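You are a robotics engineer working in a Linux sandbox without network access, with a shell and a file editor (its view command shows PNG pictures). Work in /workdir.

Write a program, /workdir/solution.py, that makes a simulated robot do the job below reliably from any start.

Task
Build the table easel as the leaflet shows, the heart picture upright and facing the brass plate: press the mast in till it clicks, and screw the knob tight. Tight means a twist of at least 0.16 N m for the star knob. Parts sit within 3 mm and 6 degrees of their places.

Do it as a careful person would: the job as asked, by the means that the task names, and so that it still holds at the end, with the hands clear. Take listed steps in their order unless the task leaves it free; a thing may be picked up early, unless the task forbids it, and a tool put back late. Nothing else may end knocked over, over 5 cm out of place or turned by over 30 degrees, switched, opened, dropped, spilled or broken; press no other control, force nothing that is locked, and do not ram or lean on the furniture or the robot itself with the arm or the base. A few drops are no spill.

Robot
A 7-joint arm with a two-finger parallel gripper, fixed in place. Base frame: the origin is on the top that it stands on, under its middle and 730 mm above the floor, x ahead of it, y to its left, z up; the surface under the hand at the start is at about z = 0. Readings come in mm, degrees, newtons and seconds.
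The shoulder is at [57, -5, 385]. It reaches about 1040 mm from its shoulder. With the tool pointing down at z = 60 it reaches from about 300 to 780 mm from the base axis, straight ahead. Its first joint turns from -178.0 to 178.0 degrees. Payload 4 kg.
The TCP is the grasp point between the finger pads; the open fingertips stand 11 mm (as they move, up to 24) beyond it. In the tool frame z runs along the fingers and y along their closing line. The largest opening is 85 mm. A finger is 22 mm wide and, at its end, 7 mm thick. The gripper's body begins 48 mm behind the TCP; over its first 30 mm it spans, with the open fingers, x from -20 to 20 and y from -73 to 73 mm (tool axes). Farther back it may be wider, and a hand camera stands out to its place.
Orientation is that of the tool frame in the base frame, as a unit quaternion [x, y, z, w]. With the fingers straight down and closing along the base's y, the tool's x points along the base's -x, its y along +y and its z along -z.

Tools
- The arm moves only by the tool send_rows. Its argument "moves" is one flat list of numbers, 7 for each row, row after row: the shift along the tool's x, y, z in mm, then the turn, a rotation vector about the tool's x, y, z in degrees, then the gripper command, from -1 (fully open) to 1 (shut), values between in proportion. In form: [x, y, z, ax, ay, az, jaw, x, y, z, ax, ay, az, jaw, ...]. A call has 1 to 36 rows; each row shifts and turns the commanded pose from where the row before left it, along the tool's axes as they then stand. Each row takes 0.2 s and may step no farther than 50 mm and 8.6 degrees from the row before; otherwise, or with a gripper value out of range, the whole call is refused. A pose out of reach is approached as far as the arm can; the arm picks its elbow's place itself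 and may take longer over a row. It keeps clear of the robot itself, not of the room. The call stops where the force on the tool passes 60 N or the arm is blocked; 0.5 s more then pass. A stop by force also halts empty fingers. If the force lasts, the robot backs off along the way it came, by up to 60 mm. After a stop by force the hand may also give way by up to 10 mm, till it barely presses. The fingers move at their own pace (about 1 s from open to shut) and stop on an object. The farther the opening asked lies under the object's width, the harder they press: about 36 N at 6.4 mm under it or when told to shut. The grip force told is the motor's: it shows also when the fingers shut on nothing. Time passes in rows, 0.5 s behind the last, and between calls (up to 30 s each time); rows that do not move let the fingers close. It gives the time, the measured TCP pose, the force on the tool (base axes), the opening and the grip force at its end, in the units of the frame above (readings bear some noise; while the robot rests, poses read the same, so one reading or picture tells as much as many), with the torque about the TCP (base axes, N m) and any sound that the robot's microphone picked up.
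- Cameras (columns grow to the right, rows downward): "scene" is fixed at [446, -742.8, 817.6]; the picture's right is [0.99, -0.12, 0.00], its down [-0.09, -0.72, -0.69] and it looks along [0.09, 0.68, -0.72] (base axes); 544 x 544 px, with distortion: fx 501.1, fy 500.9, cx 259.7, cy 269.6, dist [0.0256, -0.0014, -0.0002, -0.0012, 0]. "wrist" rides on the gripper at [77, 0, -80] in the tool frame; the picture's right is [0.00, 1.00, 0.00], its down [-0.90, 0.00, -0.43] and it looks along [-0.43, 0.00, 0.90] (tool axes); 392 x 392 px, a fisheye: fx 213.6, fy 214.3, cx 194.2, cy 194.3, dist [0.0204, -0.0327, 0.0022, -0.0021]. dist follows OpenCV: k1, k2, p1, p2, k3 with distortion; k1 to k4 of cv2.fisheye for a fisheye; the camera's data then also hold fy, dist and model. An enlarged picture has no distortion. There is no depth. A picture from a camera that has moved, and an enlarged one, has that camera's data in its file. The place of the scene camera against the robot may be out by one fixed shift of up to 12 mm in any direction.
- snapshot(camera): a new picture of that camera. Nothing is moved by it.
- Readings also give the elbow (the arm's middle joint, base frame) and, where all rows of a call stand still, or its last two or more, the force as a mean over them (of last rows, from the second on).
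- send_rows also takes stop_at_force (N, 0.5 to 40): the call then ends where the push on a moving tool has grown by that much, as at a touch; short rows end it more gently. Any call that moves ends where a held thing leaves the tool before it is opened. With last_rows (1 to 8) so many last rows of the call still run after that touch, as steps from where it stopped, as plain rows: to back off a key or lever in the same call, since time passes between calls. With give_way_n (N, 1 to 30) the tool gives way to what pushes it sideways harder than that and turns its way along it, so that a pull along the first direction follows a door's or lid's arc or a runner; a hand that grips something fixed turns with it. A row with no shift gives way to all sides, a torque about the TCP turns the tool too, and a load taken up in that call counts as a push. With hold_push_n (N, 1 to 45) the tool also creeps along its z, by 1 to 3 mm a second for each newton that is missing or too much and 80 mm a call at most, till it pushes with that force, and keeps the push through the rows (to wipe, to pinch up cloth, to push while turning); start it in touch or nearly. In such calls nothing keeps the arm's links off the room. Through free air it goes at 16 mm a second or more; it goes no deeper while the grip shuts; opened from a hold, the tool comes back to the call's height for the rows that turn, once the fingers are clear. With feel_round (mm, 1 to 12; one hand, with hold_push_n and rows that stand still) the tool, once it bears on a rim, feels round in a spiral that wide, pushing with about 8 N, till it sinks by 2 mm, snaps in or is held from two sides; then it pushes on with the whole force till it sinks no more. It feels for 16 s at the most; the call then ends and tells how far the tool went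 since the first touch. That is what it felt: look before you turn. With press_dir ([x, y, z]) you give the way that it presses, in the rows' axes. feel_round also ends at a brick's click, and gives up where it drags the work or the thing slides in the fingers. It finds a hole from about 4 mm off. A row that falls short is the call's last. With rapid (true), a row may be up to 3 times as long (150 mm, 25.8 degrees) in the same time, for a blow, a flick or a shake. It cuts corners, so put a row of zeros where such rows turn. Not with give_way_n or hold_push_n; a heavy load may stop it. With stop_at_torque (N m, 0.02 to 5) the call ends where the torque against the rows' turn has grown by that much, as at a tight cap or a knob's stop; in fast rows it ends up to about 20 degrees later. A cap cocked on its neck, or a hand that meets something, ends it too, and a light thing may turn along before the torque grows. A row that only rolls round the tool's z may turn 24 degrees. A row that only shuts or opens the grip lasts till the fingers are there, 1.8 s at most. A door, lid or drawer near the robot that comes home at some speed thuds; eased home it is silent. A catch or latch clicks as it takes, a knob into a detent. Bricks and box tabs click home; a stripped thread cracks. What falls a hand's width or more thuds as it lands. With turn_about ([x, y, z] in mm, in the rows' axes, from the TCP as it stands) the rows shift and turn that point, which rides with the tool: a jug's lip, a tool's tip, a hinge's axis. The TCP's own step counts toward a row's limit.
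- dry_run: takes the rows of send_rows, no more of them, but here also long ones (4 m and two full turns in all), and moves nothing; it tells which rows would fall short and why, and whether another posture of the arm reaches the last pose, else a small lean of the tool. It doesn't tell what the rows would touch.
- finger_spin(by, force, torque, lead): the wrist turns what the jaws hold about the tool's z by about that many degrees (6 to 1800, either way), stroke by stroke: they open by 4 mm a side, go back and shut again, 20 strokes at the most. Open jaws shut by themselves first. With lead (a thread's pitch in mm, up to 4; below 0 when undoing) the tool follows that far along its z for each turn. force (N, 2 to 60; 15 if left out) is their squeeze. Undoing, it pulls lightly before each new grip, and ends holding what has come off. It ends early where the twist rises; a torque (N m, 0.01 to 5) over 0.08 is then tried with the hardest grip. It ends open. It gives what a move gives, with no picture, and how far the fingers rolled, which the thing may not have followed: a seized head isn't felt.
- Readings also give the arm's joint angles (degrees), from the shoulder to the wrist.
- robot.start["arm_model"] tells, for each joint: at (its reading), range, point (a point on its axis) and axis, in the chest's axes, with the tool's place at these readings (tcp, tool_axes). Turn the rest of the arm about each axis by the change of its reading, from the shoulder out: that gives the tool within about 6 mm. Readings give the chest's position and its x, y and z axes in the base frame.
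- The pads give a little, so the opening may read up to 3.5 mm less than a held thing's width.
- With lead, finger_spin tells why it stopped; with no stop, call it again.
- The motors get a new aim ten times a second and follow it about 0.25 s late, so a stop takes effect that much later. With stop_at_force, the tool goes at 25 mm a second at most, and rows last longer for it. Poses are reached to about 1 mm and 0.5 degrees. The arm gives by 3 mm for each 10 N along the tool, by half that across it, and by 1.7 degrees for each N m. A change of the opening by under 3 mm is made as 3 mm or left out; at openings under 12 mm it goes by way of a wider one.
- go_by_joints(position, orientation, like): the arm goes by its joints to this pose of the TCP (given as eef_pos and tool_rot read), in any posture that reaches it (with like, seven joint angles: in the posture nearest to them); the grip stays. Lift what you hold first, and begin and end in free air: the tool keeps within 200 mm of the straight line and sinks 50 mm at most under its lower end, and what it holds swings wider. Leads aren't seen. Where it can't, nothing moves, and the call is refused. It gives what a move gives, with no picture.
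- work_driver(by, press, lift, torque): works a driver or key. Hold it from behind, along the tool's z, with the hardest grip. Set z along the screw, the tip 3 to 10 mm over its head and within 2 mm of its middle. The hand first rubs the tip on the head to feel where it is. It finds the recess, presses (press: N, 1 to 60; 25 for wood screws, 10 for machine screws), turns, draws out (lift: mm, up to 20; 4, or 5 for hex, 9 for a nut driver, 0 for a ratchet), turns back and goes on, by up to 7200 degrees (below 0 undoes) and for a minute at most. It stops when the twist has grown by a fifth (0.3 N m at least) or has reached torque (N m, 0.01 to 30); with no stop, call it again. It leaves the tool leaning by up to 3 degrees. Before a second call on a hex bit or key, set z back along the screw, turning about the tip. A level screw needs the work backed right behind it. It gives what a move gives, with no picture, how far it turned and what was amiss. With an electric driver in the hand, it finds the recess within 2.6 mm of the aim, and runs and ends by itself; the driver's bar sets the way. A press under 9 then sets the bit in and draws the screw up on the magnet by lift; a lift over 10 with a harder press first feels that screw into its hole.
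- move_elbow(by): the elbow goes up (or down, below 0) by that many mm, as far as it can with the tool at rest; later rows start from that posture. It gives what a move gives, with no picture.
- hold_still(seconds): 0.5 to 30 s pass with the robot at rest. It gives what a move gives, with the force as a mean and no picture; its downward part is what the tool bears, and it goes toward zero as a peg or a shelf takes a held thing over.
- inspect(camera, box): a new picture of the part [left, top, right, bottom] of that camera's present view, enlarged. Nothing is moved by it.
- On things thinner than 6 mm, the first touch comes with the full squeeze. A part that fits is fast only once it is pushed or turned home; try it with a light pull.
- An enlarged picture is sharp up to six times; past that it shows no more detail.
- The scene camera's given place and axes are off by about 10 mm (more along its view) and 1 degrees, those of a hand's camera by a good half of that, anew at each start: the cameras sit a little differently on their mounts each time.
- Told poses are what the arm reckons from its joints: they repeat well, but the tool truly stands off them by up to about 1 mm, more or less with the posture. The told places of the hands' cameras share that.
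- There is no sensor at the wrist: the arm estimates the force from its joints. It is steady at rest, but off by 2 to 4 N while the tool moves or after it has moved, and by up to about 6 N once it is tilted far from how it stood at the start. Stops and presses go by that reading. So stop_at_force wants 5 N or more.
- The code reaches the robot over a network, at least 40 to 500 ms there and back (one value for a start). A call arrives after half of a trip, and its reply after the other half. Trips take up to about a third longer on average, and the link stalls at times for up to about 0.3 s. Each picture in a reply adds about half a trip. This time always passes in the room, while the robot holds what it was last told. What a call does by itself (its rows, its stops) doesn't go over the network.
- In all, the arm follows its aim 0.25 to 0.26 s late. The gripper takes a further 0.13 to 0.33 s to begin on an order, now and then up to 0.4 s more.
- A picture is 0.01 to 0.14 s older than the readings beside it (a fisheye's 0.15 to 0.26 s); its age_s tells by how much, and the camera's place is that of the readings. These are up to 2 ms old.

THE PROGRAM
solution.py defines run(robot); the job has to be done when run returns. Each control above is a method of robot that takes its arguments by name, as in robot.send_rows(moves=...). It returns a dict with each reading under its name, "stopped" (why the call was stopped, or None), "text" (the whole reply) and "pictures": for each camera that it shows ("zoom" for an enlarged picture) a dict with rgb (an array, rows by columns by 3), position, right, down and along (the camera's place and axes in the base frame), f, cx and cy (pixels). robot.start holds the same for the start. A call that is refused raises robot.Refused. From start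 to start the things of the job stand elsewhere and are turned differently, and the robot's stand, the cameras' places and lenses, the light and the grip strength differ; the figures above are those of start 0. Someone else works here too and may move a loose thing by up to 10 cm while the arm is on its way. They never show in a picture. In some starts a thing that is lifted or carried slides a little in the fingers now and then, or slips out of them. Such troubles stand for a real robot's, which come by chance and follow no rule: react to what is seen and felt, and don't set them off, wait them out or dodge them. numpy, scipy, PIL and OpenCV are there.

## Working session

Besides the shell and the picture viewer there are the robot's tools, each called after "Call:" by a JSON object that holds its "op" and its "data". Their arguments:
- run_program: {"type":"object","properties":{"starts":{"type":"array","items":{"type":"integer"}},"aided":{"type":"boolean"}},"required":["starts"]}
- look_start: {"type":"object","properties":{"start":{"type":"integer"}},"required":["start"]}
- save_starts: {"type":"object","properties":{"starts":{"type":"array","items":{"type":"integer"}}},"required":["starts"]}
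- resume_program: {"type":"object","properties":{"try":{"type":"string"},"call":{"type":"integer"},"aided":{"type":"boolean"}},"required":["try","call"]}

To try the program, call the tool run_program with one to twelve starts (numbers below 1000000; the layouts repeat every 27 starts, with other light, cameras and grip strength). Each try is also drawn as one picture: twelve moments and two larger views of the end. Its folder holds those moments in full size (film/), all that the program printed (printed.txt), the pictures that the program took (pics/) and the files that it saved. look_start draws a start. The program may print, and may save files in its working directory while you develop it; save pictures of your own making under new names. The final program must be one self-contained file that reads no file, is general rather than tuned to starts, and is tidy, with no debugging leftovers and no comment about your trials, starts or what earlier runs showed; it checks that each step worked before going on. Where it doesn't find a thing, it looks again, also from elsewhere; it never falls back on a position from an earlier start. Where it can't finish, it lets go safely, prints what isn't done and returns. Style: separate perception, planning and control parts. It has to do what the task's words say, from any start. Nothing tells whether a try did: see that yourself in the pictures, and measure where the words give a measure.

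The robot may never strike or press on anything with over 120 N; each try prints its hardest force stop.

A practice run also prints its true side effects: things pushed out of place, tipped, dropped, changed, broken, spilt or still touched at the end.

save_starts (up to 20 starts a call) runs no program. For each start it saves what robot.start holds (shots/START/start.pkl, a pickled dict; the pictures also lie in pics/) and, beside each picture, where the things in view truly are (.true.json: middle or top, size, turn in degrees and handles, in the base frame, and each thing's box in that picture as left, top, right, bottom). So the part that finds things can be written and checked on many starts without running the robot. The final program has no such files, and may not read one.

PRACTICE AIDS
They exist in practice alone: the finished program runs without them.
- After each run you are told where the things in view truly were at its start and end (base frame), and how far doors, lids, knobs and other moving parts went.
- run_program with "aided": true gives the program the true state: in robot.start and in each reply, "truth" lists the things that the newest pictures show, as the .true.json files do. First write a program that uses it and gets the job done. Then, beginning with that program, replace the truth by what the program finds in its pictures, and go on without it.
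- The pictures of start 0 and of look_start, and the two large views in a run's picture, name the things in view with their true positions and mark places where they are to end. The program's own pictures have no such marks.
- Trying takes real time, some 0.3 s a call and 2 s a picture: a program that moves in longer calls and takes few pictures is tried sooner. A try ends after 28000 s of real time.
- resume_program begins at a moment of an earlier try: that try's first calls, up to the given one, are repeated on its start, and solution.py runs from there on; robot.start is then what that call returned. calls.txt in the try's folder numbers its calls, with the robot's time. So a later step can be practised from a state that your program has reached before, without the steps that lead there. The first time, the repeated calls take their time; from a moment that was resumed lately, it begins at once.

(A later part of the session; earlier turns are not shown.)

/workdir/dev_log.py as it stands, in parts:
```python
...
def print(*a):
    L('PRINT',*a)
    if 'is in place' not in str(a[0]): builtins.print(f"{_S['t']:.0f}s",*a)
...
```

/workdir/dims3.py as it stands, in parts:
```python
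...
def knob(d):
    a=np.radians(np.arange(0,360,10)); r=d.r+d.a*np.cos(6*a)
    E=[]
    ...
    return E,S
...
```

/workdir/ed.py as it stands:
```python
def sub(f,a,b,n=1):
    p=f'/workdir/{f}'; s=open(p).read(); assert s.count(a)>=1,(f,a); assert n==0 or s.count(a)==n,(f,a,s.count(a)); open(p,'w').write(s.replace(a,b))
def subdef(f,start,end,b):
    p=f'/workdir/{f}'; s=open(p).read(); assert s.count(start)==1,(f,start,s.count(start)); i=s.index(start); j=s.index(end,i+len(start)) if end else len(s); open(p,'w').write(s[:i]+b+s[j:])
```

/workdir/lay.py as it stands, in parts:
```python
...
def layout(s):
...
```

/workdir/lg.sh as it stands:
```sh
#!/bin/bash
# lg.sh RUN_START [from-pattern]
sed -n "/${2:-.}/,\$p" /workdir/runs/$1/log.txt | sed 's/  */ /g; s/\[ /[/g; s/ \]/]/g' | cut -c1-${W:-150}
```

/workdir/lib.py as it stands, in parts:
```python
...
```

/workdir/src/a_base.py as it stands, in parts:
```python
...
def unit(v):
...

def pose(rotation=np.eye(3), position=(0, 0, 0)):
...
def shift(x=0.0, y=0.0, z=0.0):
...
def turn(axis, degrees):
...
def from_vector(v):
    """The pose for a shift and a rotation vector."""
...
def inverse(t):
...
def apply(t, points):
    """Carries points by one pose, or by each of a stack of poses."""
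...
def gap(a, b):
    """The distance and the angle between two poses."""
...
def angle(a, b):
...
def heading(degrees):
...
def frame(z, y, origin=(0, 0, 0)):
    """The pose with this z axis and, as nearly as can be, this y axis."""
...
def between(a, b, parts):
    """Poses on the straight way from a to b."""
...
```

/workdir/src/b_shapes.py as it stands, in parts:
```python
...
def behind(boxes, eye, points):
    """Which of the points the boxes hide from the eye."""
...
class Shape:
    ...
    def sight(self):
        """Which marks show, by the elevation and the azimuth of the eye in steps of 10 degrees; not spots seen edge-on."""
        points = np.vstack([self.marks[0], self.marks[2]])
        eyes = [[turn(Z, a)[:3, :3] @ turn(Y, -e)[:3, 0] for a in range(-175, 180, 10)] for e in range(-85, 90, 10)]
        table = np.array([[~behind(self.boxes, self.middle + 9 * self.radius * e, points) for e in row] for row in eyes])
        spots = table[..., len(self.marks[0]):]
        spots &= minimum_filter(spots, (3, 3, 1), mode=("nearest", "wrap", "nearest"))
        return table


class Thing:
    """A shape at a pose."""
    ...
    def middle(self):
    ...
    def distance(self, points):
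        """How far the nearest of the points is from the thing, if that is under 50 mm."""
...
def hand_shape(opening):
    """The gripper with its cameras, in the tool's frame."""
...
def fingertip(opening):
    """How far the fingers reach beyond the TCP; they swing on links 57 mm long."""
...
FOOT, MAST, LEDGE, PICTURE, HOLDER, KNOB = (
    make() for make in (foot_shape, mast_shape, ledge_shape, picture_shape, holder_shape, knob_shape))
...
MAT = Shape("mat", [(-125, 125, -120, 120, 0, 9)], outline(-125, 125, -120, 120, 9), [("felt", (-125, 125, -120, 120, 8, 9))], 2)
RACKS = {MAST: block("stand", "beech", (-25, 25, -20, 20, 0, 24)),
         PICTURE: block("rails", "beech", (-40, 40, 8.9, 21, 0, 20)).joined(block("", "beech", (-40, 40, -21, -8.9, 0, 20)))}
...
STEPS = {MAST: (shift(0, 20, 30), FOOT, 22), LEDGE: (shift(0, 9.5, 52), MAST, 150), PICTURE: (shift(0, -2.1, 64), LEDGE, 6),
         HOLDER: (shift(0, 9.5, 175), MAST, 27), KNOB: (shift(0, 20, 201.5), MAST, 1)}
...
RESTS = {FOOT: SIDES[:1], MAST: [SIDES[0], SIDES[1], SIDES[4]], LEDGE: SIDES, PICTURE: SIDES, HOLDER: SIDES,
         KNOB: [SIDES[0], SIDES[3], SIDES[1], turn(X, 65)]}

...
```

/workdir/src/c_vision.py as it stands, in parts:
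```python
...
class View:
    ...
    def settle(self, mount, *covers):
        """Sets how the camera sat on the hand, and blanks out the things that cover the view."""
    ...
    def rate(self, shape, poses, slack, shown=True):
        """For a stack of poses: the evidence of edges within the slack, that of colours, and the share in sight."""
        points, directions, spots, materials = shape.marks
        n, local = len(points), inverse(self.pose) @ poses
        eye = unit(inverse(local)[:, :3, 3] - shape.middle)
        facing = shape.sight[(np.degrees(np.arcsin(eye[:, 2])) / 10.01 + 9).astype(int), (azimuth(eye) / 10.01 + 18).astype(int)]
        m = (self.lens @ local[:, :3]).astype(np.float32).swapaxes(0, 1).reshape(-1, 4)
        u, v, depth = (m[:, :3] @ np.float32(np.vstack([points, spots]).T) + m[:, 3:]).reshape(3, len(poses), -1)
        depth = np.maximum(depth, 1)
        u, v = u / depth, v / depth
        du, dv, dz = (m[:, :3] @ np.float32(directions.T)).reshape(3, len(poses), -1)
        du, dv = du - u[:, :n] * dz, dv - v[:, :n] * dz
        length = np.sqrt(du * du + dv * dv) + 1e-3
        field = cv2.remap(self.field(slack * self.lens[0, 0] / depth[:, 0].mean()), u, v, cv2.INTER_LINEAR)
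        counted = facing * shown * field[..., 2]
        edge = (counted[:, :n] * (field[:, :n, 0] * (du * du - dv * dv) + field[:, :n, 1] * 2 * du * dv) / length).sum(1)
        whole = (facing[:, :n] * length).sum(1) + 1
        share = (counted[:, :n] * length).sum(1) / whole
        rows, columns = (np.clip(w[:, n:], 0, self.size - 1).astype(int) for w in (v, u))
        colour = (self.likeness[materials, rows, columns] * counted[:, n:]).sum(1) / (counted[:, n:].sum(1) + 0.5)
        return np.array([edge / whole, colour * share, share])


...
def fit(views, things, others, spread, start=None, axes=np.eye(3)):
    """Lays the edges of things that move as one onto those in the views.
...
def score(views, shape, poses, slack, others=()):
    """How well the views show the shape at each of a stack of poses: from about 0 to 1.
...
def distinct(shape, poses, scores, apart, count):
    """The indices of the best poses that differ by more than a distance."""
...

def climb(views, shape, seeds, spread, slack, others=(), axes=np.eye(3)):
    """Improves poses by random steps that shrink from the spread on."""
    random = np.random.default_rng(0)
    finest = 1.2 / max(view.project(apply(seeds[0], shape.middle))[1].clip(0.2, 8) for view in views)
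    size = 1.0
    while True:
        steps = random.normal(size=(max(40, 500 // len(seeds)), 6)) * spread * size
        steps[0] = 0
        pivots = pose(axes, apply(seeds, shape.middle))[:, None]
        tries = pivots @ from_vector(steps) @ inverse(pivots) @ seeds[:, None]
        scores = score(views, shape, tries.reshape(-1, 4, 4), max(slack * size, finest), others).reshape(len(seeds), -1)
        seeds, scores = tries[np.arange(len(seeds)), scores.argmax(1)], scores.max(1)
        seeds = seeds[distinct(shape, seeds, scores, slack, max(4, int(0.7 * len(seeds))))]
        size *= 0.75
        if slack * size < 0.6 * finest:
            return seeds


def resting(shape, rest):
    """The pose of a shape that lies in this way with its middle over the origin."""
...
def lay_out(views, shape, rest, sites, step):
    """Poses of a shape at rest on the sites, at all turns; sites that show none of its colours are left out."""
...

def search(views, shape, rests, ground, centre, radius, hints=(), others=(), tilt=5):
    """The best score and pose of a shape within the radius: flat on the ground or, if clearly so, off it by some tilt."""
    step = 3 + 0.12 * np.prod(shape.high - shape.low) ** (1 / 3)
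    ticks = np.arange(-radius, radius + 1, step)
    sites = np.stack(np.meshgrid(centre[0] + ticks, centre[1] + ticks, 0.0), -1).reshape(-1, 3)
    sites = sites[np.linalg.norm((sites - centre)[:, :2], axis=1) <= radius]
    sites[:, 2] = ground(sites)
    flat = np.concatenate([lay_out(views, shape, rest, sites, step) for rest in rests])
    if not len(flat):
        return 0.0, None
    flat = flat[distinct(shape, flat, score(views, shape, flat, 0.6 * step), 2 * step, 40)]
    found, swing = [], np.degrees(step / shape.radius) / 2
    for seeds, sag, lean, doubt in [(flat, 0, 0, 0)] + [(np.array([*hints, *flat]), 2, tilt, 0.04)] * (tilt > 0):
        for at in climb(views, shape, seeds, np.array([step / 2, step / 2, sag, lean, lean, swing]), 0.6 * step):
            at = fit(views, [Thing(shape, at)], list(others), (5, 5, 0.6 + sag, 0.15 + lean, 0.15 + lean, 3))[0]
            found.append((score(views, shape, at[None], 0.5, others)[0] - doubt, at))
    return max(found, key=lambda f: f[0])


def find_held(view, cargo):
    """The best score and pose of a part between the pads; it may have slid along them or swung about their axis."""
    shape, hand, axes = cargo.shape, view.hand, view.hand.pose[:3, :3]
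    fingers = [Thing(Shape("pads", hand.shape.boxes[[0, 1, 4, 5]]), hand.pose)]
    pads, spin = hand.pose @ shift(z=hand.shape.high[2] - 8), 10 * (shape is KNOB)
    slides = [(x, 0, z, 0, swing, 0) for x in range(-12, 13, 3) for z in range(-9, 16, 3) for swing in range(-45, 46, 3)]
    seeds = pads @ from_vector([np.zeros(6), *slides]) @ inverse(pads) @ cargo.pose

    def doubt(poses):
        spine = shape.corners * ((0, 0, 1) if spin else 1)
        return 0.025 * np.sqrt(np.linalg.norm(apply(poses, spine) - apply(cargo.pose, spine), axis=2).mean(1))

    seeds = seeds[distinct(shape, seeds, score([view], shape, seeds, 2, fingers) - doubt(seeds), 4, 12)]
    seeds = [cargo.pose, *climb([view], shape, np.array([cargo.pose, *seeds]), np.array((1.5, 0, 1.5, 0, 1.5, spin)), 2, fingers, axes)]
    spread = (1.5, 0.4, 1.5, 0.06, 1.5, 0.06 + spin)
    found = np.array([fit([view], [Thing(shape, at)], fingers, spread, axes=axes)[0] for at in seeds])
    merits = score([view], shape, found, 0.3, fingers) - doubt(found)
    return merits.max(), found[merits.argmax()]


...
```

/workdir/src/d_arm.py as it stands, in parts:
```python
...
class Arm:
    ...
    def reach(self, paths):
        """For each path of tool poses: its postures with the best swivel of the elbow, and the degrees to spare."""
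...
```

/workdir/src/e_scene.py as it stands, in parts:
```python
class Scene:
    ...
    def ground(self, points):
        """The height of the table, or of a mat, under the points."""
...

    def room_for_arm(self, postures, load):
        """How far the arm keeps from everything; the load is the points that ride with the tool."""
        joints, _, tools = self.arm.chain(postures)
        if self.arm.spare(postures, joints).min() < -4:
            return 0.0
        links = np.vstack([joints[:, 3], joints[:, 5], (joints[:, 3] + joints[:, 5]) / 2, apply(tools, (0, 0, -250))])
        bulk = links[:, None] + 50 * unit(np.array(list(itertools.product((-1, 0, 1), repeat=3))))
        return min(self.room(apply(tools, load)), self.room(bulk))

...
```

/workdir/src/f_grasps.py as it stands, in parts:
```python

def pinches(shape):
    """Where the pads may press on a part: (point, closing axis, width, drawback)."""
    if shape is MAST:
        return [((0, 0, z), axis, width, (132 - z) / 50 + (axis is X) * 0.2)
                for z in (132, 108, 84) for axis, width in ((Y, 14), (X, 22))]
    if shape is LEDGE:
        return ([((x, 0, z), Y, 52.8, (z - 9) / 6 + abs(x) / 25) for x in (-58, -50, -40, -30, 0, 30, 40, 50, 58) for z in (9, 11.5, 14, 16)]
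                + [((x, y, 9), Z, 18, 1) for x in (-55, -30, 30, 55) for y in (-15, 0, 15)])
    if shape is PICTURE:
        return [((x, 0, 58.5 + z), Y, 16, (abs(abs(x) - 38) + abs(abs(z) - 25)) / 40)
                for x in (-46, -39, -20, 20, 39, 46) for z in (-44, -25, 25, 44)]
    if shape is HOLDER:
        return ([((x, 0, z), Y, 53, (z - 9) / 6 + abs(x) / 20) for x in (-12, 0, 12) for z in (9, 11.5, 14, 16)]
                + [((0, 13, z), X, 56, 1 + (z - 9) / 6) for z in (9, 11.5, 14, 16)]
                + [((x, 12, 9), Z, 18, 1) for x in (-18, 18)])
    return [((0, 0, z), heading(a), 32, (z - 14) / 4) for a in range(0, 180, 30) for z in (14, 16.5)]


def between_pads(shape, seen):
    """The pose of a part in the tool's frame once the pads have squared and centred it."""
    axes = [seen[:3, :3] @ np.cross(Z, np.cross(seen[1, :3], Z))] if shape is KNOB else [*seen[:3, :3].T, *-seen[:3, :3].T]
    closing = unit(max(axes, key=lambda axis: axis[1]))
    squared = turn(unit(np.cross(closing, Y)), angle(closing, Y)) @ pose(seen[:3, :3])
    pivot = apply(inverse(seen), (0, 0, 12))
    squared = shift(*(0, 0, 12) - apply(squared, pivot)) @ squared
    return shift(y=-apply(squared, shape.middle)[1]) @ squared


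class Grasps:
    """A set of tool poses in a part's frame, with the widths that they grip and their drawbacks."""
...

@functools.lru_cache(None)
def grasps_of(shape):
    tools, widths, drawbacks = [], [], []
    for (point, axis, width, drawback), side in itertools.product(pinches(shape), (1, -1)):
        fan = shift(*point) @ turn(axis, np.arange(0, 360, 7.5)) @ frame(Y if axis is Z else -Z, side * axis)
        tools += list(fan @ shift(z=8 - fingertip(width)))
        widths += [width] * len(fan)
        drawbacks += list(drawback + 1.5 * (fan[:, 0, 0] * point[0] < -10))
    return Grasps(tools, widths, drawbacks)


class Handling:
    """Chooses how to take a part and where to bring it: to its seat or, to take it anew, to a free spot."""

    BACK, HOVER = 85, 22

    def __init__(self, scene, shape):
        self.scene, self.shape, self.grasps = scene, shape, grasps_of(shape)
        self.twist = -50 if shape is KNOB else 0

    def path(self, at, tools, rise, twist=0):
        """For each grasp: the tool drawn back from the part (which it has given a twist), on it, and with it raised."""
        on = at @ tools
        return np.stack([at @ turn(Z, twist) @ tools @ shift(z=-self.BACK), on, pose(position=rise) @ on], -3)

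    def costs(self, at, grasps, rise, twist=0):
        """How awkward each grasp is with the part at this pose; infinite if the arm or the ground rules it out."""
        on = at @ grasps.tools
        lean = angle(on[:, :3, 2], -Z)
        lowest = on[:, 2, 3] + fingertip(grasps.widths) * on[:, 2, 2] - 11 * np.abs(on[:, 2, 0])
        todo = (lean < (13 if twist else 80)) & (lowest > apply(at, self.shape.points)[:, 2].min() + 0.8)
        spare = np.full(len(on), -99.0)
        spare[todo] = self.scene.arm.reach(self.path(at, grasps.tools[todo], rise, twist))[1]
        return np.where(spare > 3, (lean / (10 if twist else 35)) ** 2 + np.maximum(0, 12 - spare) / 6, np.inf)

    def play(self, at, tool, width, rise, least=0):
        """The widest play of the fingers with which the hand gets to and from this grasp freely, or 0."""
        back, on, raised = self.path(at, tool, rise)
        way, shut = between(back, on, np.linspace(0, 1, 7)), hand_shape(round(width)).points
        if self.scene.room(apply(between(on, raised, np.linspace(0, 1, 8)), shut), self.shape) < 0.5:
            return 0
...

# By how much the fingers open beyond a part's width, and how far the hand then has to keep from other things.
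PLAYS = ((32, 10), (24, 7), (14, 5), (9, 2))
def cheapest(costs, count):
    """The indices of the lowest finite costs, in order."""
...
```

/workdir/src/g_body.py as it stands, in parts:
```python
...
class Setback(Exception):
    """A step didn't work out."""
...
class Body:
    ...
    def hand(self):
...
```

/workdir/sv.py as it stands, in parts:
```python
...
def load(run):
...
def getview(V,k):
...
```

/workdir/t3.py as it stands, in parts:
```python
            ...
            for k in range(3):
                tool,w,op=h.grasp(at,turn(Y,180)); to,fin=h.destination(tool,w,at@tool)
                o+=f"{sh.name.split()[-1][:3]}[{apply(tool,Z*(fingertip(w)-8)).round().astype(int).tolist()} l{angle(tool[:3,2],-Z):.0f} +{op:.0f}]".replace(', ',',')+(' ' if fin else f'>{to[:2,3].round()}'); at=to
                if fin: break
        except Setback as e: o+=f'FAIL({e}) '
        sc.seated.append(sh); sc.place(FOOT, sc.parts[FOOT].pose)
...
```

View /workdir/v/sv.png

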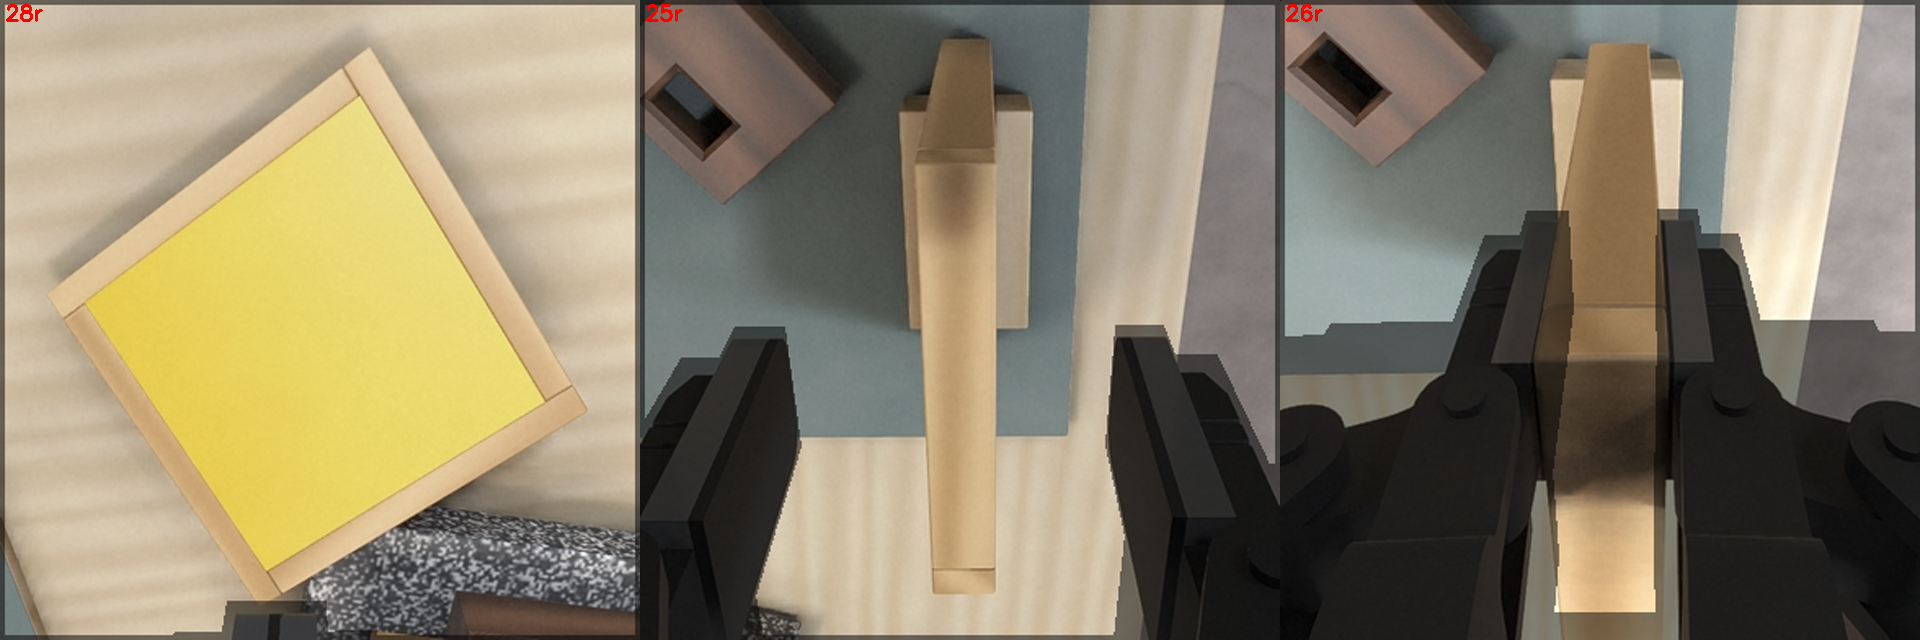

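```bash
cd /workdir && cat > e2.py <<'E'
from ed import *
f='src/f_grasps.py'
subdef(f,'def pinches(shape):','def between_pads','''def pinches(shape):
    """Where the pads may press on a part: (point, closing axis, width, drawback)."""
    levels = (2, 4, 6, 9, 12, 14, 16)
    if shape is MAST:
        return [((0, 0, z), axis, width, (132 - z) / 50 + (axis is X) * 0.2)
                for z in (132, 108, 84) for axis, width in ((Y, 14), (X, 22))]
    if shape is LEDGE:
        return ([((x, 0, z), Y, 52.8, abs(z - 9) / 6 + abs(x) / 25)
                 for x in (-58, -50, -40, -30, 0, 30, 40, 50, 58) for z in levels]
                + [((x, y, 9), Z, 18, 1) for x in (-55, -30, 30, 55) for y in (-15, 0, 15)])
    if shape is PICTURE:
        return [((x, 0, 58.5 + z), Y, 16, (abs(abs(x) - 38) + abs(abs(z) - 25)) / 40)
                for x in (-46, -39, -20, 20, 39, 46) for z in (-44, -25, 25, 44)]
    if shape is HOLDER:
        return ([((x, 0, z), Y, 53, abs(z - 9) / 6 + abs(x) / 20) for x in (-12, 0, 12) for z in levels]
                + [((0, 13, z), X, 56, 1 + abs(z - 9) / 6) for z in levels]
                + [((x, 12, 9), Z, 18, 1) for x in (-18, 18)])
    return [((0, 0, z), heading(a), 32, abs(z - 14) / 4) for a in range(0, 180, 30) for z in (6.5, 9, 11.5, 14, 16.5)]


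''')
subdef(f,'@functools.lru_cache(None)\ndef grasps_of','# By how much the fingers open','''@functools.lru_cache(None)
def grasps_of(shape):
    tools, widths, drawbacks = [], [], []
    for (point, axis, width, drawback), side in itertools.product(pinches(shape), (1, -1)):
        fan = shift(*point) @ turn(axis, np.arange(0, 360, 7.5)) @ frame(Y if axis is Z else -Z, side * axis)
        if shape is not PICTURE:
            fan = fan[fan[:, 2, 2] * np.sign(point[2] - shape.middle[2]) < 0.2]
        tools += list(fan @ shift(z=8 - fingertip(width)))
        widths += [width] * len(fan)
        drawbacks += list(drawback + 1.5 * (fan[:, 0, 0] * point[0] < -10))
    return Grasps(tools, widths, drawbacks)


class Handling:
    """Chooses how to take a part and where to bring it: to its seat or, to take it anew, to a free spot.

    The margins for a part that is held are smaller than those that its grasp was chosen with.
    """

    BACK, HOVER = 85, 22

    def __init__(self, scene, shape):
        self.scene, self.shape, self.grasps = scene, shape, grasps_of(shape)
        self.twist = -50 if shape is KNOB else 0
        self.leads_on = functools.cache(lambda k: self.direct(self.spots[0][k]) is not None)

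    def path(self, at, tools, rise, twist=0):
        """For each grasp: the tool drawn back from the part (which it has given a twist), on it, and with it raised."""
        on = at @ tools
        return np.stack([at @ turn(Z, twist) @ tools @ shift(z=-self.BACK), on, pose(position=rise) @ on], -3)

    def headroom(self, at, grasps):
        """How far the fingertips stay above the lowest point of the part."""
        on = at @ grasps.tools
        lowest = on[:, 2, 3] + fingertip(grasps.widths) * on[:, 2, 2]
        lowest -= 11 * np.abs(on[:, 2, 0]) + (grasps.widths / 2 + 7) * np.abs(on[:, 2, 1])
        return lowest - apply(at, self.shape.points)[..., 2].min(-1)

    def suits(self, at, grasps, held=False):
        """Which grasps come from above and keep off the ground."""
        upright = angle((at @ grasps.tools)[:, :3, 2], -Z) < (88 if held else 80)
        return upright & (self.headroom(at, grasps) > (-8 if held else 0.8))

    def costs(self, at, grasps, rise, twist=0, held=False):
        """How awkward grasps are with the part at a pose, or one grasp at many; infinite where they are ruled out."""
        todo = self.suits(at, grasps, held)
        at, tools = np.broadcast_arrays(at, grasps.tools)
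        spare = np.full(len(todo), -99.0)
        spare[todo] = self.scene.arm.reach(self.path(at[todo], tools[todo], rise, twist))[1]
        lean = angle((at @ tools)[:, :3, 2], -Z) / (15 if twist else 35)
        return np.where(spare > (0 if held else 4), lean ** 2 + np.maximum(0, 12 - spare) / 6, np.inf)

    def play(self, at, tool, width, rise, least=0, held=False):
        """The widest play of the fingers with which the hand gets to and from this grasp freely, or 0."""
        scene, leeway = self.scene, 2 * held
        back, on, raised = self.path(at, tool, rise)
        way, shut = between(back, on, np.linspace(0, 1, 7)), hand_shape(round(width)).points
        if scene.room(apply(between(on, raised, np.linspace(0, 1, 8)), shut), self.shape) + leeway < 0.5:
            return 0
        for play, margin in PLAYS:
            points = apply(way, hand_shape(round(min(85, width + play))).points).reshape(-1, 3)
            high = points[points[:, 2] > scene.table + 16]
            if play >= least and scene.room(high, self.shape) + leeway > margin:
                if min(scene.room(points, self.shape), Thing(self.shape, at).distance(points)) + leeway > 2:
                    return play
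        return 0

    def lift(self):
        return (40 if self.shape in RACKS else 30) * Z

    def hover(self, seat):
        return (STEPS[self.shape][2] + self.HOVER) * seat[:3, 2]

    def seats(self):
        return self.scene.seat(self.shape) @ turn(Z, np.arange(self.shape.turns) * 360 / self.shape.turns)

    def seating_costs(self, grasps, held=False):
        """The costs of the grasps at each of the part's like turns in its seat."""
        return np.array([self.costs(seat, grasps, self.hover(seat), self.twist, held) for seat in self.seats()])

    @functools.cached_property
    def endings(self):
        return self.seating_costs(self.grasps)

    def direct(self, at, extra=0.0):
        """The best grasp that takes the part from this pose to its seat, with the fingers' play, or None."""
        grasps, seats, found = self.grasps, self.seats(), []
        useful = np.flatnonzero(np.isfinite(self.endings).any(0))
        costs = self.endings[:, useful] + (grasps.drawbacks + extra)[useful] + self.costs(at, grasps[useful], self.lift())
        play_here = functools.cache(lambda k: self.play(at, grasps.tools[k], grasps.widths[k], self.lift()))
        for turned, k in cheapest(costs, 400):
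            if found and costs[turned, k] > min(cost for cost, _ in found):
                break
            tool, width, seat, play = grasps.tools[useful[k]], grasps.widths[useful[k]], seats[turned], play_here(useful[k])
            if play and self.play(seat, tool, width, self.hover(seat), 14):
                found.append((costs[turned, k] + (PLAYS[0][0] - play) / 10, (tool, width, play)))
        return min(found, key=lambda f: f[0])[1] if found else None

    @functools.cached_property
    def rests(self):
        """The ways for the part to lie that some grasp leads on from, each with how easily it topples."""
        onward = self.grasps[np.isfinite(self.endings).any(0)]
        rests = [resting(self.shape, rest) for rest in RESTS[self.shape]]
        sizes = [np.ptp(apply(rest, self.shape.points), axis=0) for rest in rests]
        return [(rest, size[2] / size[:2].min()) for rest, size in zip(rests, sizes)
                if size[2] < 10 * size[:2].min() and self.suits(rest, onward).any()]

    @functools.cached_property
    def spots(self):
        """Poses of the part at rest on free, level places, and their drawbacks."""
        scene, spots, drawbacks = self.scene, np.zeros((0, 4, 4)), []
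        for (rank, site), (rest, tippy) in itertools.product(enumerate(scene.free_sites(self.shape)), self.rests):
            for at in shift(*site) @ turn(Z, np.arange(0, 360, 30)) @ rest:
                points = apply(at, self.shape.points)
                rim = site + (points - site) * (1.2, 1.2, 0)
                if np.ptp(scene.ground(rim)) < 1 and scene.room(points + 30 * Z, self.shape) > 20:
                    spots, drawbacks = np.r_[spots, [at]], drawbacks + [rank / 5 + tippy / 3]
        return spots, np.array(drawbacks)

    def stopover(self, tool, width, held=False):
        """Where to let go of the part with this grasp so that it can then be taken to its seat, or None."""
        (spots, drawbacks), grasp = self.spots, Grasps([tool], [width], [0])
        drops = np.maximum(0, 0.8 - self.headroom(spots, grasp))
        for (k,) in cheapest(self.costs(spots, grasp, self.lift(), 0, held) + drawbacks + drops / 2, 40 if held else 12):
            over = shift(z=drops[k]) @ spots[k]
            if self.play(over, tool, width, self.lift(), 14, held) and self.leads_on(k):
                return over
        return None

    def askew(self, at):
        """Level grasps across the part at a slant, for a part out of square reach; it swings round as they shut."""
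        grasps = self.grasps[np.abs((at @ self.grasps.tools)[:, 2, 1]) < 0.5]
        on = at @ grasps.tools
        pads = on @ pose(position=(fingertip(grasps.widths)[:, None] - 8) * Z)
        across = on[:, :3, 1] * (1, 1, 0)
        level = frame(np.cross(on[:, :3, 0], across), across)
        slants = np.array([0, 14, -14, 22, -22, 29, -29])
        tools = pose(position=pads[:, :3, 3]) @ turn(Z, slants)[:, None] @ level @ inverse(pads) @ on
        return Grasps((inverse(at) @ tools).reshape(-1, 4, 4), np.tile(grasps.widths, len(slants)),
                      (grasps.drawbacks + np.abs(slants)[:, None] / 5).ravel())

    def grasp(self, at, hand):
        """How to take the part: the tool's pose in its frame, the width to grip and the play to come with; or None."""
        found = self.direct(at, gap(hand, at @ self.grasps.tools)[1] / 150)
        if found or not self.rests:
            return found
        for grasps, square in ((self.grasps, True), (self.askew(at), False)):
            grasps = grasps[np.any([self.suits(rest, grasps, not square) for rest, _ in self.rests], 0)]
            costs = self.costs(at, grasps, self.lift()) + grasps.drawbacks + gap(hand, at @ grasps.tools)[1] / 150
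            plays = ((grasps.tools[k], grasps.widths[k], self.play(at, grasps.tools[k], grasps.widths[k], self.lift()))
                     for (k,) in cheapest(costs, 400))
            for tool, width, play in itertools.islice((found for found in plays if found[2]), 30):
                if not square or self.stopover(tool, width) is not None:
                    return tool, width, play
        return None

    def destination(self, tool, width, hand):
        """Where to bring the part with the grasp that it is held in, and whether that is its seat."""
        seats = self.seats()
        costs = self.seating_costs(Grasps([tool], [width], [0]), True)[:, 0] + gap(hand, seats @ tool)[1] / 150
        for (turned,) in cheapest(costs, len(seats)):
            if self.play(seats[turned], tool, width, self.hover(seats[turned]), held=True):
                return seats[turned], True
        spot = self.stopover(tool, width, True)
        if spot is None:
            raise Setback("there is no place to put it")
        return spot, False

    def turning(self, knob, closing, hand):
        """The path to a square grip on the knob on its stud, with the pads across the same kind of lobes as before."""
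        square = frame(-knob[:3, 2], closing, apply(knob, (0, 0, 6 + fingertip(32))))
        paths = self.path(square, turn(Z, np.arange(0, 360, 60)), 0 * Z)[:, :2]
        spare = self.scene.arm.reach(paths)[1]
        return paths[np.argmax(np.minimum(spare, 15) - gap(hand, paths[:, 0])[1] / 30)]


''')
sub('src/e_scene.py','''    def room_for_arm(''','''    def free_sites(self, *without):
        """Some places on the table, well apart, that are roomy and in easy reach; the best first."""
        known = np.vstack([thing.corners for thing in self.fixed if thing.shape is MAT] + [self.parts[FOOT].corners])
        table = cv2.convexHull(known[:, :2].astype(np.float32))
        sites = np.stack(np.meshgrid(np.arange(-300, 900, 25), np.arange(-700, 700, 25), 0.0), -1).reshape(-1, 3)
        sites = sites[[cv2.pointPolygonTest(table, site[:2].tolist(), True) > 30 for site in sites]]
        sites[:, 2] = self.ground(sites)
        around = np.array([40 * way + height * Z for way in (X, -X, Y, -Y) for height in (60, 120)])
        room = np.array([self.room(site + around, *without) for site in sites])
        level = np.array([np.ptp(self.ground(site + around)) < 1 for site in sites])
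        awkward = np.abs(np.linalg.norm((sites - self.arm.shoulder)[:, :2], axis=1) - 480) / 5 - room - 30 * level
        chosen = []
        for site in sites[np.argsort(awkward)]:
            if all(np.linalg.norm(site - other) > 45 for other in chosen):
                chosen.append(site)
        return chosen[:8]

    def room_for_arm(''')
sub('t3.py','tool,w,op=h.grasp(at,turn(Y,180)); to','tool,w,op=h.grasp(at,turn(Y,180)) or (0/0); to')
sub('t3.py','except Setback as e','except (Setback,ZeroDivisionError) as e')
E
python3 e2.py; export OMP_NUM_THREADS=1 OPENBLAS_NUM_THREADS=1; (python3 t3.py $(seq 0 13) > v/a.txt 2>&1 &) ; python3 t3.py $(seq 14 26) > v/b.txt 2>&1; sleep 20; cat v/a.txt v/b.txt
```

```text
 0 mas[[0,0,132] l0 +32] led[[-50,0,12] l15 +32] pic[[-39,0,84] l0 +32] hol[[0,0,9] l0 +32] kno[[0,0,14] l0 +32]  9s
 1 mas[[0,0,132] l0 +32] led[[-50,0,12] l15 +32] pic[[-39,0,84] l8 +32] hol[[0,0,9] l0 +32] kno[[0,0,14] l0 +32]  21s
 2 mas[[0,0,132] l0 +32] led[[40,0,14] l23 +32] pic[[-39,0,84] l0 +32] hol[[0,0,9] l0 +32] kno[[0,0,14] l8 +32]  13s
 3 mas[[0,0,132] l15 +32] led[[-50,0,12] l15 +32] pic[[39,0,84] l0 +32] hol[[0,0,12] l8 +32] kno[[0,0,14] l8 +32]  11s
 4 mas[[0,0,132] l0 +32] led[[50,0,12] l15 +32] pic[[-39,0,84] l0 +32] hol[[-12,0,9] l0 +24] kno[[0,0,16] l23 +32]  12s
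 5 mas[[0,0,132] l0 +32] led[[50,0,12] l15 +32] pic[[-46,0,84] l15 +32] hol[[0,0,9] l0 +32] kno[[0,0,14] l0 +32]  16s
 6 mas[[0,0,132] l0 +32] led[[50,0,12] l15 +32] pic[[-39,0,84] l8 +32] hol[[0,0,9] l0 +32] kno[[0,0,14] l0 +32]  14s
 7 mas[[0,0,132] l0 +32] led[[50,0,12] l15 +32] pic[[-39,0,84] l0 +32] hol[[0,0,9] l0 +32] kno[[0,0,16] l8 +32]  11s
 8 mas[[0,0,132] l0 +32] led[[-50,0,12] l15 +32] pic[[-46,0,84] l8 +32] hol[[0,0,12] l8 +32] kno[[0,0,14] l0 +32]  18s
 9 mas[[0,0,132] l0 +32] led[[0,0,14] l38 +24]>[575. 275.]led[[50,0,12] l15 +32] pic[[-39,0,84] l0 +32] hol[[0,0,9] l0 +32] kno[[0,0,14] l0 +32]  40s
10 mas[[0,0,132] l0 +32] led[[50,0,12] l15 +32] pic[[-39,0,84] l0 +32] hol[[-12,0,12] l15 +24] kno[[0,0,14] l0 +32]  10s
11 mas[[0,0,132] l0 +32] led[[30,0,14] l30 +32] pic[[-46,0,84] l8 +32] hol[[0,0,9] l0 +32] kno[[0,0,14] l0 +32]  5s
12 mas[[0,0,132] l0 +32] led[[-50,0,12] l15 +32] pic[[-39,0,84] l8 +32] hol[[0,0,9] l0 +32] kno[[0,0,14] l0 +32]  28s
13 mas[[0,0,132] l0 +32] led[[50,0,12] l15 +32] pic[[-39,0,84] l22 +32]>[550. -50.]pic[[39,0,84] l0 +32] hol[[0,0,9] l0 +32] kno[[0,0,14] l0 +32]  12s
14 mas[[0,0,132] l0 +32] led[[50,0,12] l15 +24] pic[[-39,0,84] l0 +32] hol[[0,0,9] l0 +32] kno[[0,0,14] l0 +32]  15s
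15 mas[[0,0,132] l8 +32] led[[-50,0,12] l15 +32] pic[[39,0,84] l0 +32] hol[[0,0,9] l0 +32] kno[[0,0,16] l15 +32]  18s
16 mas[[0,0,132] l0 +32] led[[-50,0,12] l15 +32] pic[[-39,0,84] l15 +32] hol[[0,0,9] l0 +32] kno[[0,0,14] l0 +32]  6s
17 mas[[0,0,132] l0 +32] led[[-50,0,12] l15 +32] pic[[-39,0,84] l8 +32] hol[[12,0,9] l0 +32] kno[[0,0,16] l15 +32]  16s
18 mas[[0,0,132] l0 +32] led[[50,0,12] l15 +32] pic[[-39,0,84] l0 +32] hol[[0,0,9] l0 +32] kno[[0,0,14] l0 +32]  12s
19 mas[[0,0,132] l8 +32] led[[50,0,12] l15 +32] pic[[39,0,84] l0 +32] hol[[0,0,9] l0 +32] kno[[0,0,16] l15 +32]  13s
20 mas[[0,0,132] l0 +32] led[[-50,0,12] l15 +32] pic[[-39,0,84] l0 +32] hol[[0,0,9] l0 +32] kno[[0,0,14] l8 +32]  6s
21 mas[[0,0,132] l0 +32] led[[50,0,12] l15 +32] pic[[-39,0,84] l0 +32] hol[[0,0,12] l8 +32] kno[[0,0,14] l0 +32]  26s
22 mas[[0,0,132] l0 +32] led[[-40,0,16] l45 +24]>[525.  75.]led[[-50,0,12] l15 +32] pic[[39,0,84] l0 +32] hol[[0,0,12] l15 +32] kno[[0,0,14] l0 +32]  33s
23 mas[[0,0,132] l0 +32] led[[-50,0,12] l15 +32] pic[[-39,0,84] l0 +32] hol[[0,0,9] l0 +32] kno[[0,0,14] l8 +32]  10s
24 mas[[0,0,132] l8 +32] led[[-50,0,12] l15 +24] pic[[39,0,84] l0 +32] hol[[0,0,9] l0 +32] kno[[0,0,16] l23 +32]  13s
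25 mas[[0,0,132] l0 +32] led[[-40,0,14] l22 +32] pic[[-39,0,84] l0 +32] hol[[0,0,9] l0 +32] kno[[0,0,14] l0 +32]  12s
26 mas[[0,0,132] l0 +32] led[[-58,0,12] l15 +9] pic[[-39,0,84] l8 +32] hol[[0,0,9] l0 +32] kno[[0,0,14] l8 +32]  33s
```

```bash
cd /workdir && cat > e2.py <<'E'
from ed import *
f='src/b_shapes.py'
sub(f,'''    @functools.cached_property
    def marks(self):''','''    @functools.cached_property
    def focus(self):
        """The middle of the edges."""
        ends = np.vstack(self.edges)
        return (ends.min(0) + ends.max(0)) / 2

    @functools.cached_property
    def marks(self):''')
sub(f,'behind(self.boxes, self.middle + 9 * self.radius * e, points)','behind(self.boxes, self.focus + 9 * self.radius * e, points)')
sub(f,'turn(X, 65)]}','turn(X, 47)]}')
f='src/c_vision.py'
sub(f,'eye = unit(inverse(local)[:, :3, 3] - shape.middle)','eye = unit(inverse(local)[:, :3, 3] - shape.focus)')
subdef(f,'def search(','def find_held','''def search(views, shape, rests, ground, centre, radius, hints=(), others=(), tilt=5, doubt=lambda poses: 0):
    """The best score and pose of a shape within the radius: flat on the ground or, if clearly so, off it by some tilt."""
    step = 3 + 0.12 * np.prod(shape.high - shape.low) ** (1 / 3)
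    ticks = np.arange(-radius, radius + 1, step)
    sites = np.stack(np.meshgrid(centre[0] + ticks, centre[1] + ticks, 0.0), -1).reshape(-1, 3)
    sites = sites[np.linalg.norm((sites - centre)[:, :2], axis=1) <= radius]
    sites[:, 2] = ground(sites)
    flat = np.concatenate([lay_out(views, shape, rest, sites, step) for rest in rests])
    if not len(flat):
        return 0.0, None
    flat = flat[distinct(shape, flat, score(views, shape, flat, 0.6 * step) - doubt(flat), 2 * step, 40)]
    found, swing = [], np.degrees(step / shape.radius) / 2
    for seeds, sag, lean in [(flat, 0, 0)] + [(np.array([*hints, *flat]), 2, tilt)] * (tilt > 0):
        spread = np.array([step / 2, step / 2, sag, lean, lean, swing])
        for at in climb(views, shape, seeds, spread, 0.6 * step, doubt=doubt):
            at = fit(views, [Thing(shape, at)], list(others), (5, 5, 0.6 + sag, 0.15 + lean, 0.15 + lean, 3))[0]
            found.append(((score(views, shape, at[None], 0.5, others) - doubt(at[None]))[0] - 0.04 * (lean > 0), at))
    return max(found, key=lambda f: f[0])


''')
sub(f,'others=(), axes=np.eye(3)):\n    """Improves','others=(), axes=np.eye(3), doubt=lambda poses: 0):\n    """Improves')
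sub(f,'''        scores = score(views, shape, tries.reshape(-1, 4, 4), max(slack * size, finest), others).reshape(len(seeds), -1)
''','''        every = tries.reshape(-1, 4, 4)
        scores = (score(views, shape, every, max(slack * size, finest), others) - doubt(every)).reshape(len(seeds), -1)
''')
sub(f,'''    seeds = pads @ from_vector([np.zeros(6), *slides]) @ inverse(pads) @ cargo.pose
''','''    seeds = pads @ from_vector([np.zeros(6), *slides]) @ inverse(pads) @ cargo.pose
    if shape in (LEDGE, PICTURE, HOLDER):
        level = unit(np.cross(axes[:, 1], Z))
        seeds = np.r_[seeds, pose(position=np.arange(-0.9, 0.9, 0.012)[:, None] * np.ptp(shape.boxes) * level) @ cargo.pose]
''')
sub(f,'''        return 0.025 * np.sqrt(np.linalg.norm(apply(poses, spine) - apply(cargo.pose, spine), axis=2).mean(1))
''','''        return 0.025 * np.sqrt(np.linalg.norm(apply(poses, spine) - apply(cargo.pose, spine), axis=2).mean(1).clip(0, 16))
''')
sub(f,'np.arange(-0.9, 0.9, 0.012)[:, None] * np.ptp(shape.boxes) * level','np.arange(-1.6, 1.6, 0.03)[:, None] * shape.radius * level')
E
python3 e2.py; cat > t5.py <<'E'
# re-evaluate stored in-hand views against the truth
from sv import *
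import re
NM={'foot':'easel foot','mast':'easel mast','ledge':'easel ledge','picture':'heart picture','top holder':'top holder','star knob':'star knob'}
for run in sys.argv[2:]:
    V=load(run)
    for k in [int(m) for m in re.findall(r'in hand v(\d+)',open(f'runs/{run}/log.txt').read())]:
        v,things,cargo,fits=getview(V,k); c=cargo[0]
        if sys.argv[1] not in c.shape.name or k>40: continue
        t=V[k][1][5][1][NM[c.shape.name]]
        v.settle(V[k][1][0]); m,at=find_held(v,Thing(c.shape,v.hand.pose@between_pads(c.shape,inverse(v.hand.pose)@c.pose)))
        print(run,k,f'{m:.2f}',apply(at,c.shape.middle)-t['centre'],f"{angle(at[:3,2],Z):.1f}/{t['tilt']}",v.rate(c.shape,at[None],.3).ravel())
E
export OMP_NUM_THREADS=1 OPENBLAS_NUM_THREADS=1; python3 t5.py ledge 016_start0; python3 t5.py pict 016_start4 016_start7 016_start15; W=130 ./lg.sh 016_start4 "ledge is in" | head -24
```

```text
016_start0 19 0.21 [1.13 0.57 0.23] 0.4/0 [0.33 0.38 0.57]
016_start0 20 0.20 [0.29 0.88 0.54] 0.3/1 [0.33 0.38 0.58]
016_start0 32 0.23 [-0.07 -0.6   0.81] 0.3/0 [0.37 0.38 0.58]
016_start0 34 0.24 [ 0.13 -0.52  0.52] 0.3/0 [0.37 0.38 0.57]
016_start4 28 0.12 [-0.91 -1.92 -0.46] 3.7/1 [0.17 0.77 0.87]
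016_start4 29 0.15 [-0.82 -1.33 -0.33] 0.8/3 [0.21 0.78 0.88]
016_start4 34 0.17 [ 1.41 -0.12  4.26] 2.8/0 [0.22 0.83 0.9 ]
016_start4 35 0.17 [1.81 0.13 5.9 ] 0.4/3 [0.22 0.82 0.89]
016_start4 40 0.16 [-3.24 -1.84 16.84] 5.6/9 [0.23 0.72 0.81]
016_start7 28 0.07 [-1.21 -1.69 -6.45] 2.4/1 [0.12 0.66 0.79]
016_start7 29 0.12 [ 1.37 -1.18 -0.71] 0.5/3 [0.14 0.69 0.76]
016_start15 26 0.20 [ 0.92 -0.07 -0.77] 1.1/1 [0.27 0.72 0.81]
 179 PRINT The ledge is in place.
 179 GRASP picture [-39. 0. 83.5] lean 0 w16 +32
 187 swing [685. 90. 193.] [9. 55. 2. 59. -2. 67. -152.] dq 2.0 
 189 search picture n=1 v27 0.40 [716.7 110.6 68.7] err [-0.3 -1.4 0.7] yaw 179.2 tilt 4.9/0 1s
 189 GRASP picture [39. 0. 83.5] lean 5 w16 +32
 198 grip 16.0 26.8 [-1.8, -0.5, 0.6] 
 201 in hand v28 [0.6 -0.5 1.1 -0. 1.2 -0.] 0.15 err [-0.9 -1.9 -0.5] yaw 179.9 tilt 3.7/1
 201 DEST [498.1 -10.2 63.9] True
 206 swing [459. -22. 372.] [-1. 13. 3. 98. -1. 68. -157.] dq 3.0 
 209 in hand v29 [-0.2 -0. 0.5 0. 0.3 -0.] 0.18 err [-0.8 -1.3 -0.3] yaw 179.9 tilt 0.8/3
 209 easel v30 0.22 err [0.1 -0.5 0.] yaw -0.5 tilt 0.1/0 mast [0. 0.1 0. 0. -0. -0.] ledge [0.1 -0. 0. 0. 0. 0.1]
 209 DEST [498.3 -10.6 64.1] True
 214 line 18 6.0 off [0.4 -0.4 9.3] 0.4 F [-1.2 -1.2 -1.7] STOP 
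 218 easel v31 0.24 err [0.1 -0.4 0.2] yaw -0.5 tilt 0.1/0 mast [0. 0. 0. 0. 0. -0.1] ledge [-0.2 0.1 0. 0. -0. -0.1]
 218 sits v32 False [-3. -7.8 -2.6 -4.1 -1.1 0.2] 0.53 err [2.2 4.3 -3.] yaw -179.2 tilt 4.3/0
 218 PRINT The picture: it doesn't show in its place.
 218 GRASP picture [46. 0. 83.5] lean 8 w16 +32
 224 search picture n=1 v33 0.45 [501.3 -10. 127.2] err [2.3 -0. 4.2] yaw -179.5 tilt 3.2/0 0s
 224 GRASP picture [39. 0. 83.5] lean 11 w16 +32
 233 grip 16.0 26.7 [0.0, -1.7, 1.2] 
 237 in hand v34 [1.1 -0.5 -0.6 -0. 0.3 -0.] 0.19 err [1.4 -0.1 4.3] yaw -179.5 tilt 2.8/0
 237 DEST [498.6 -10.5 64.3] True
 239 in hand v35 [3.4 -0.3 4.9 0. 4.1 -0.] 0.25 err [-0.3 -0.9 0.1] yaw -179.5 tilt 3.9/3
 239 easel v36 0.24 err [0.5 -0.5 0.4] yaw -0.5 tilt 0.1/0 mast [0. 0. 0. 0. -0. 0.] ledge [-0.1 0.1 0. -0. -0. -0.2]
```

```bash
cd /workdir && export OMP_NUM_THREADS=1 OPENBLAS_NUM_THREADS=1; python3 sv.py 016_start7 27 28 29; cp v/sv.png v/s1.png;  python3 sv.py 016_start4 27 29 32; python3 -c "
import cv2,numpy as np
cv2.imwrite('v/sv.png',np.vstack([cv2.imread('v/s1.png'),cv2.imread('v/sv.png')]))"
```

```text
(no output)
```

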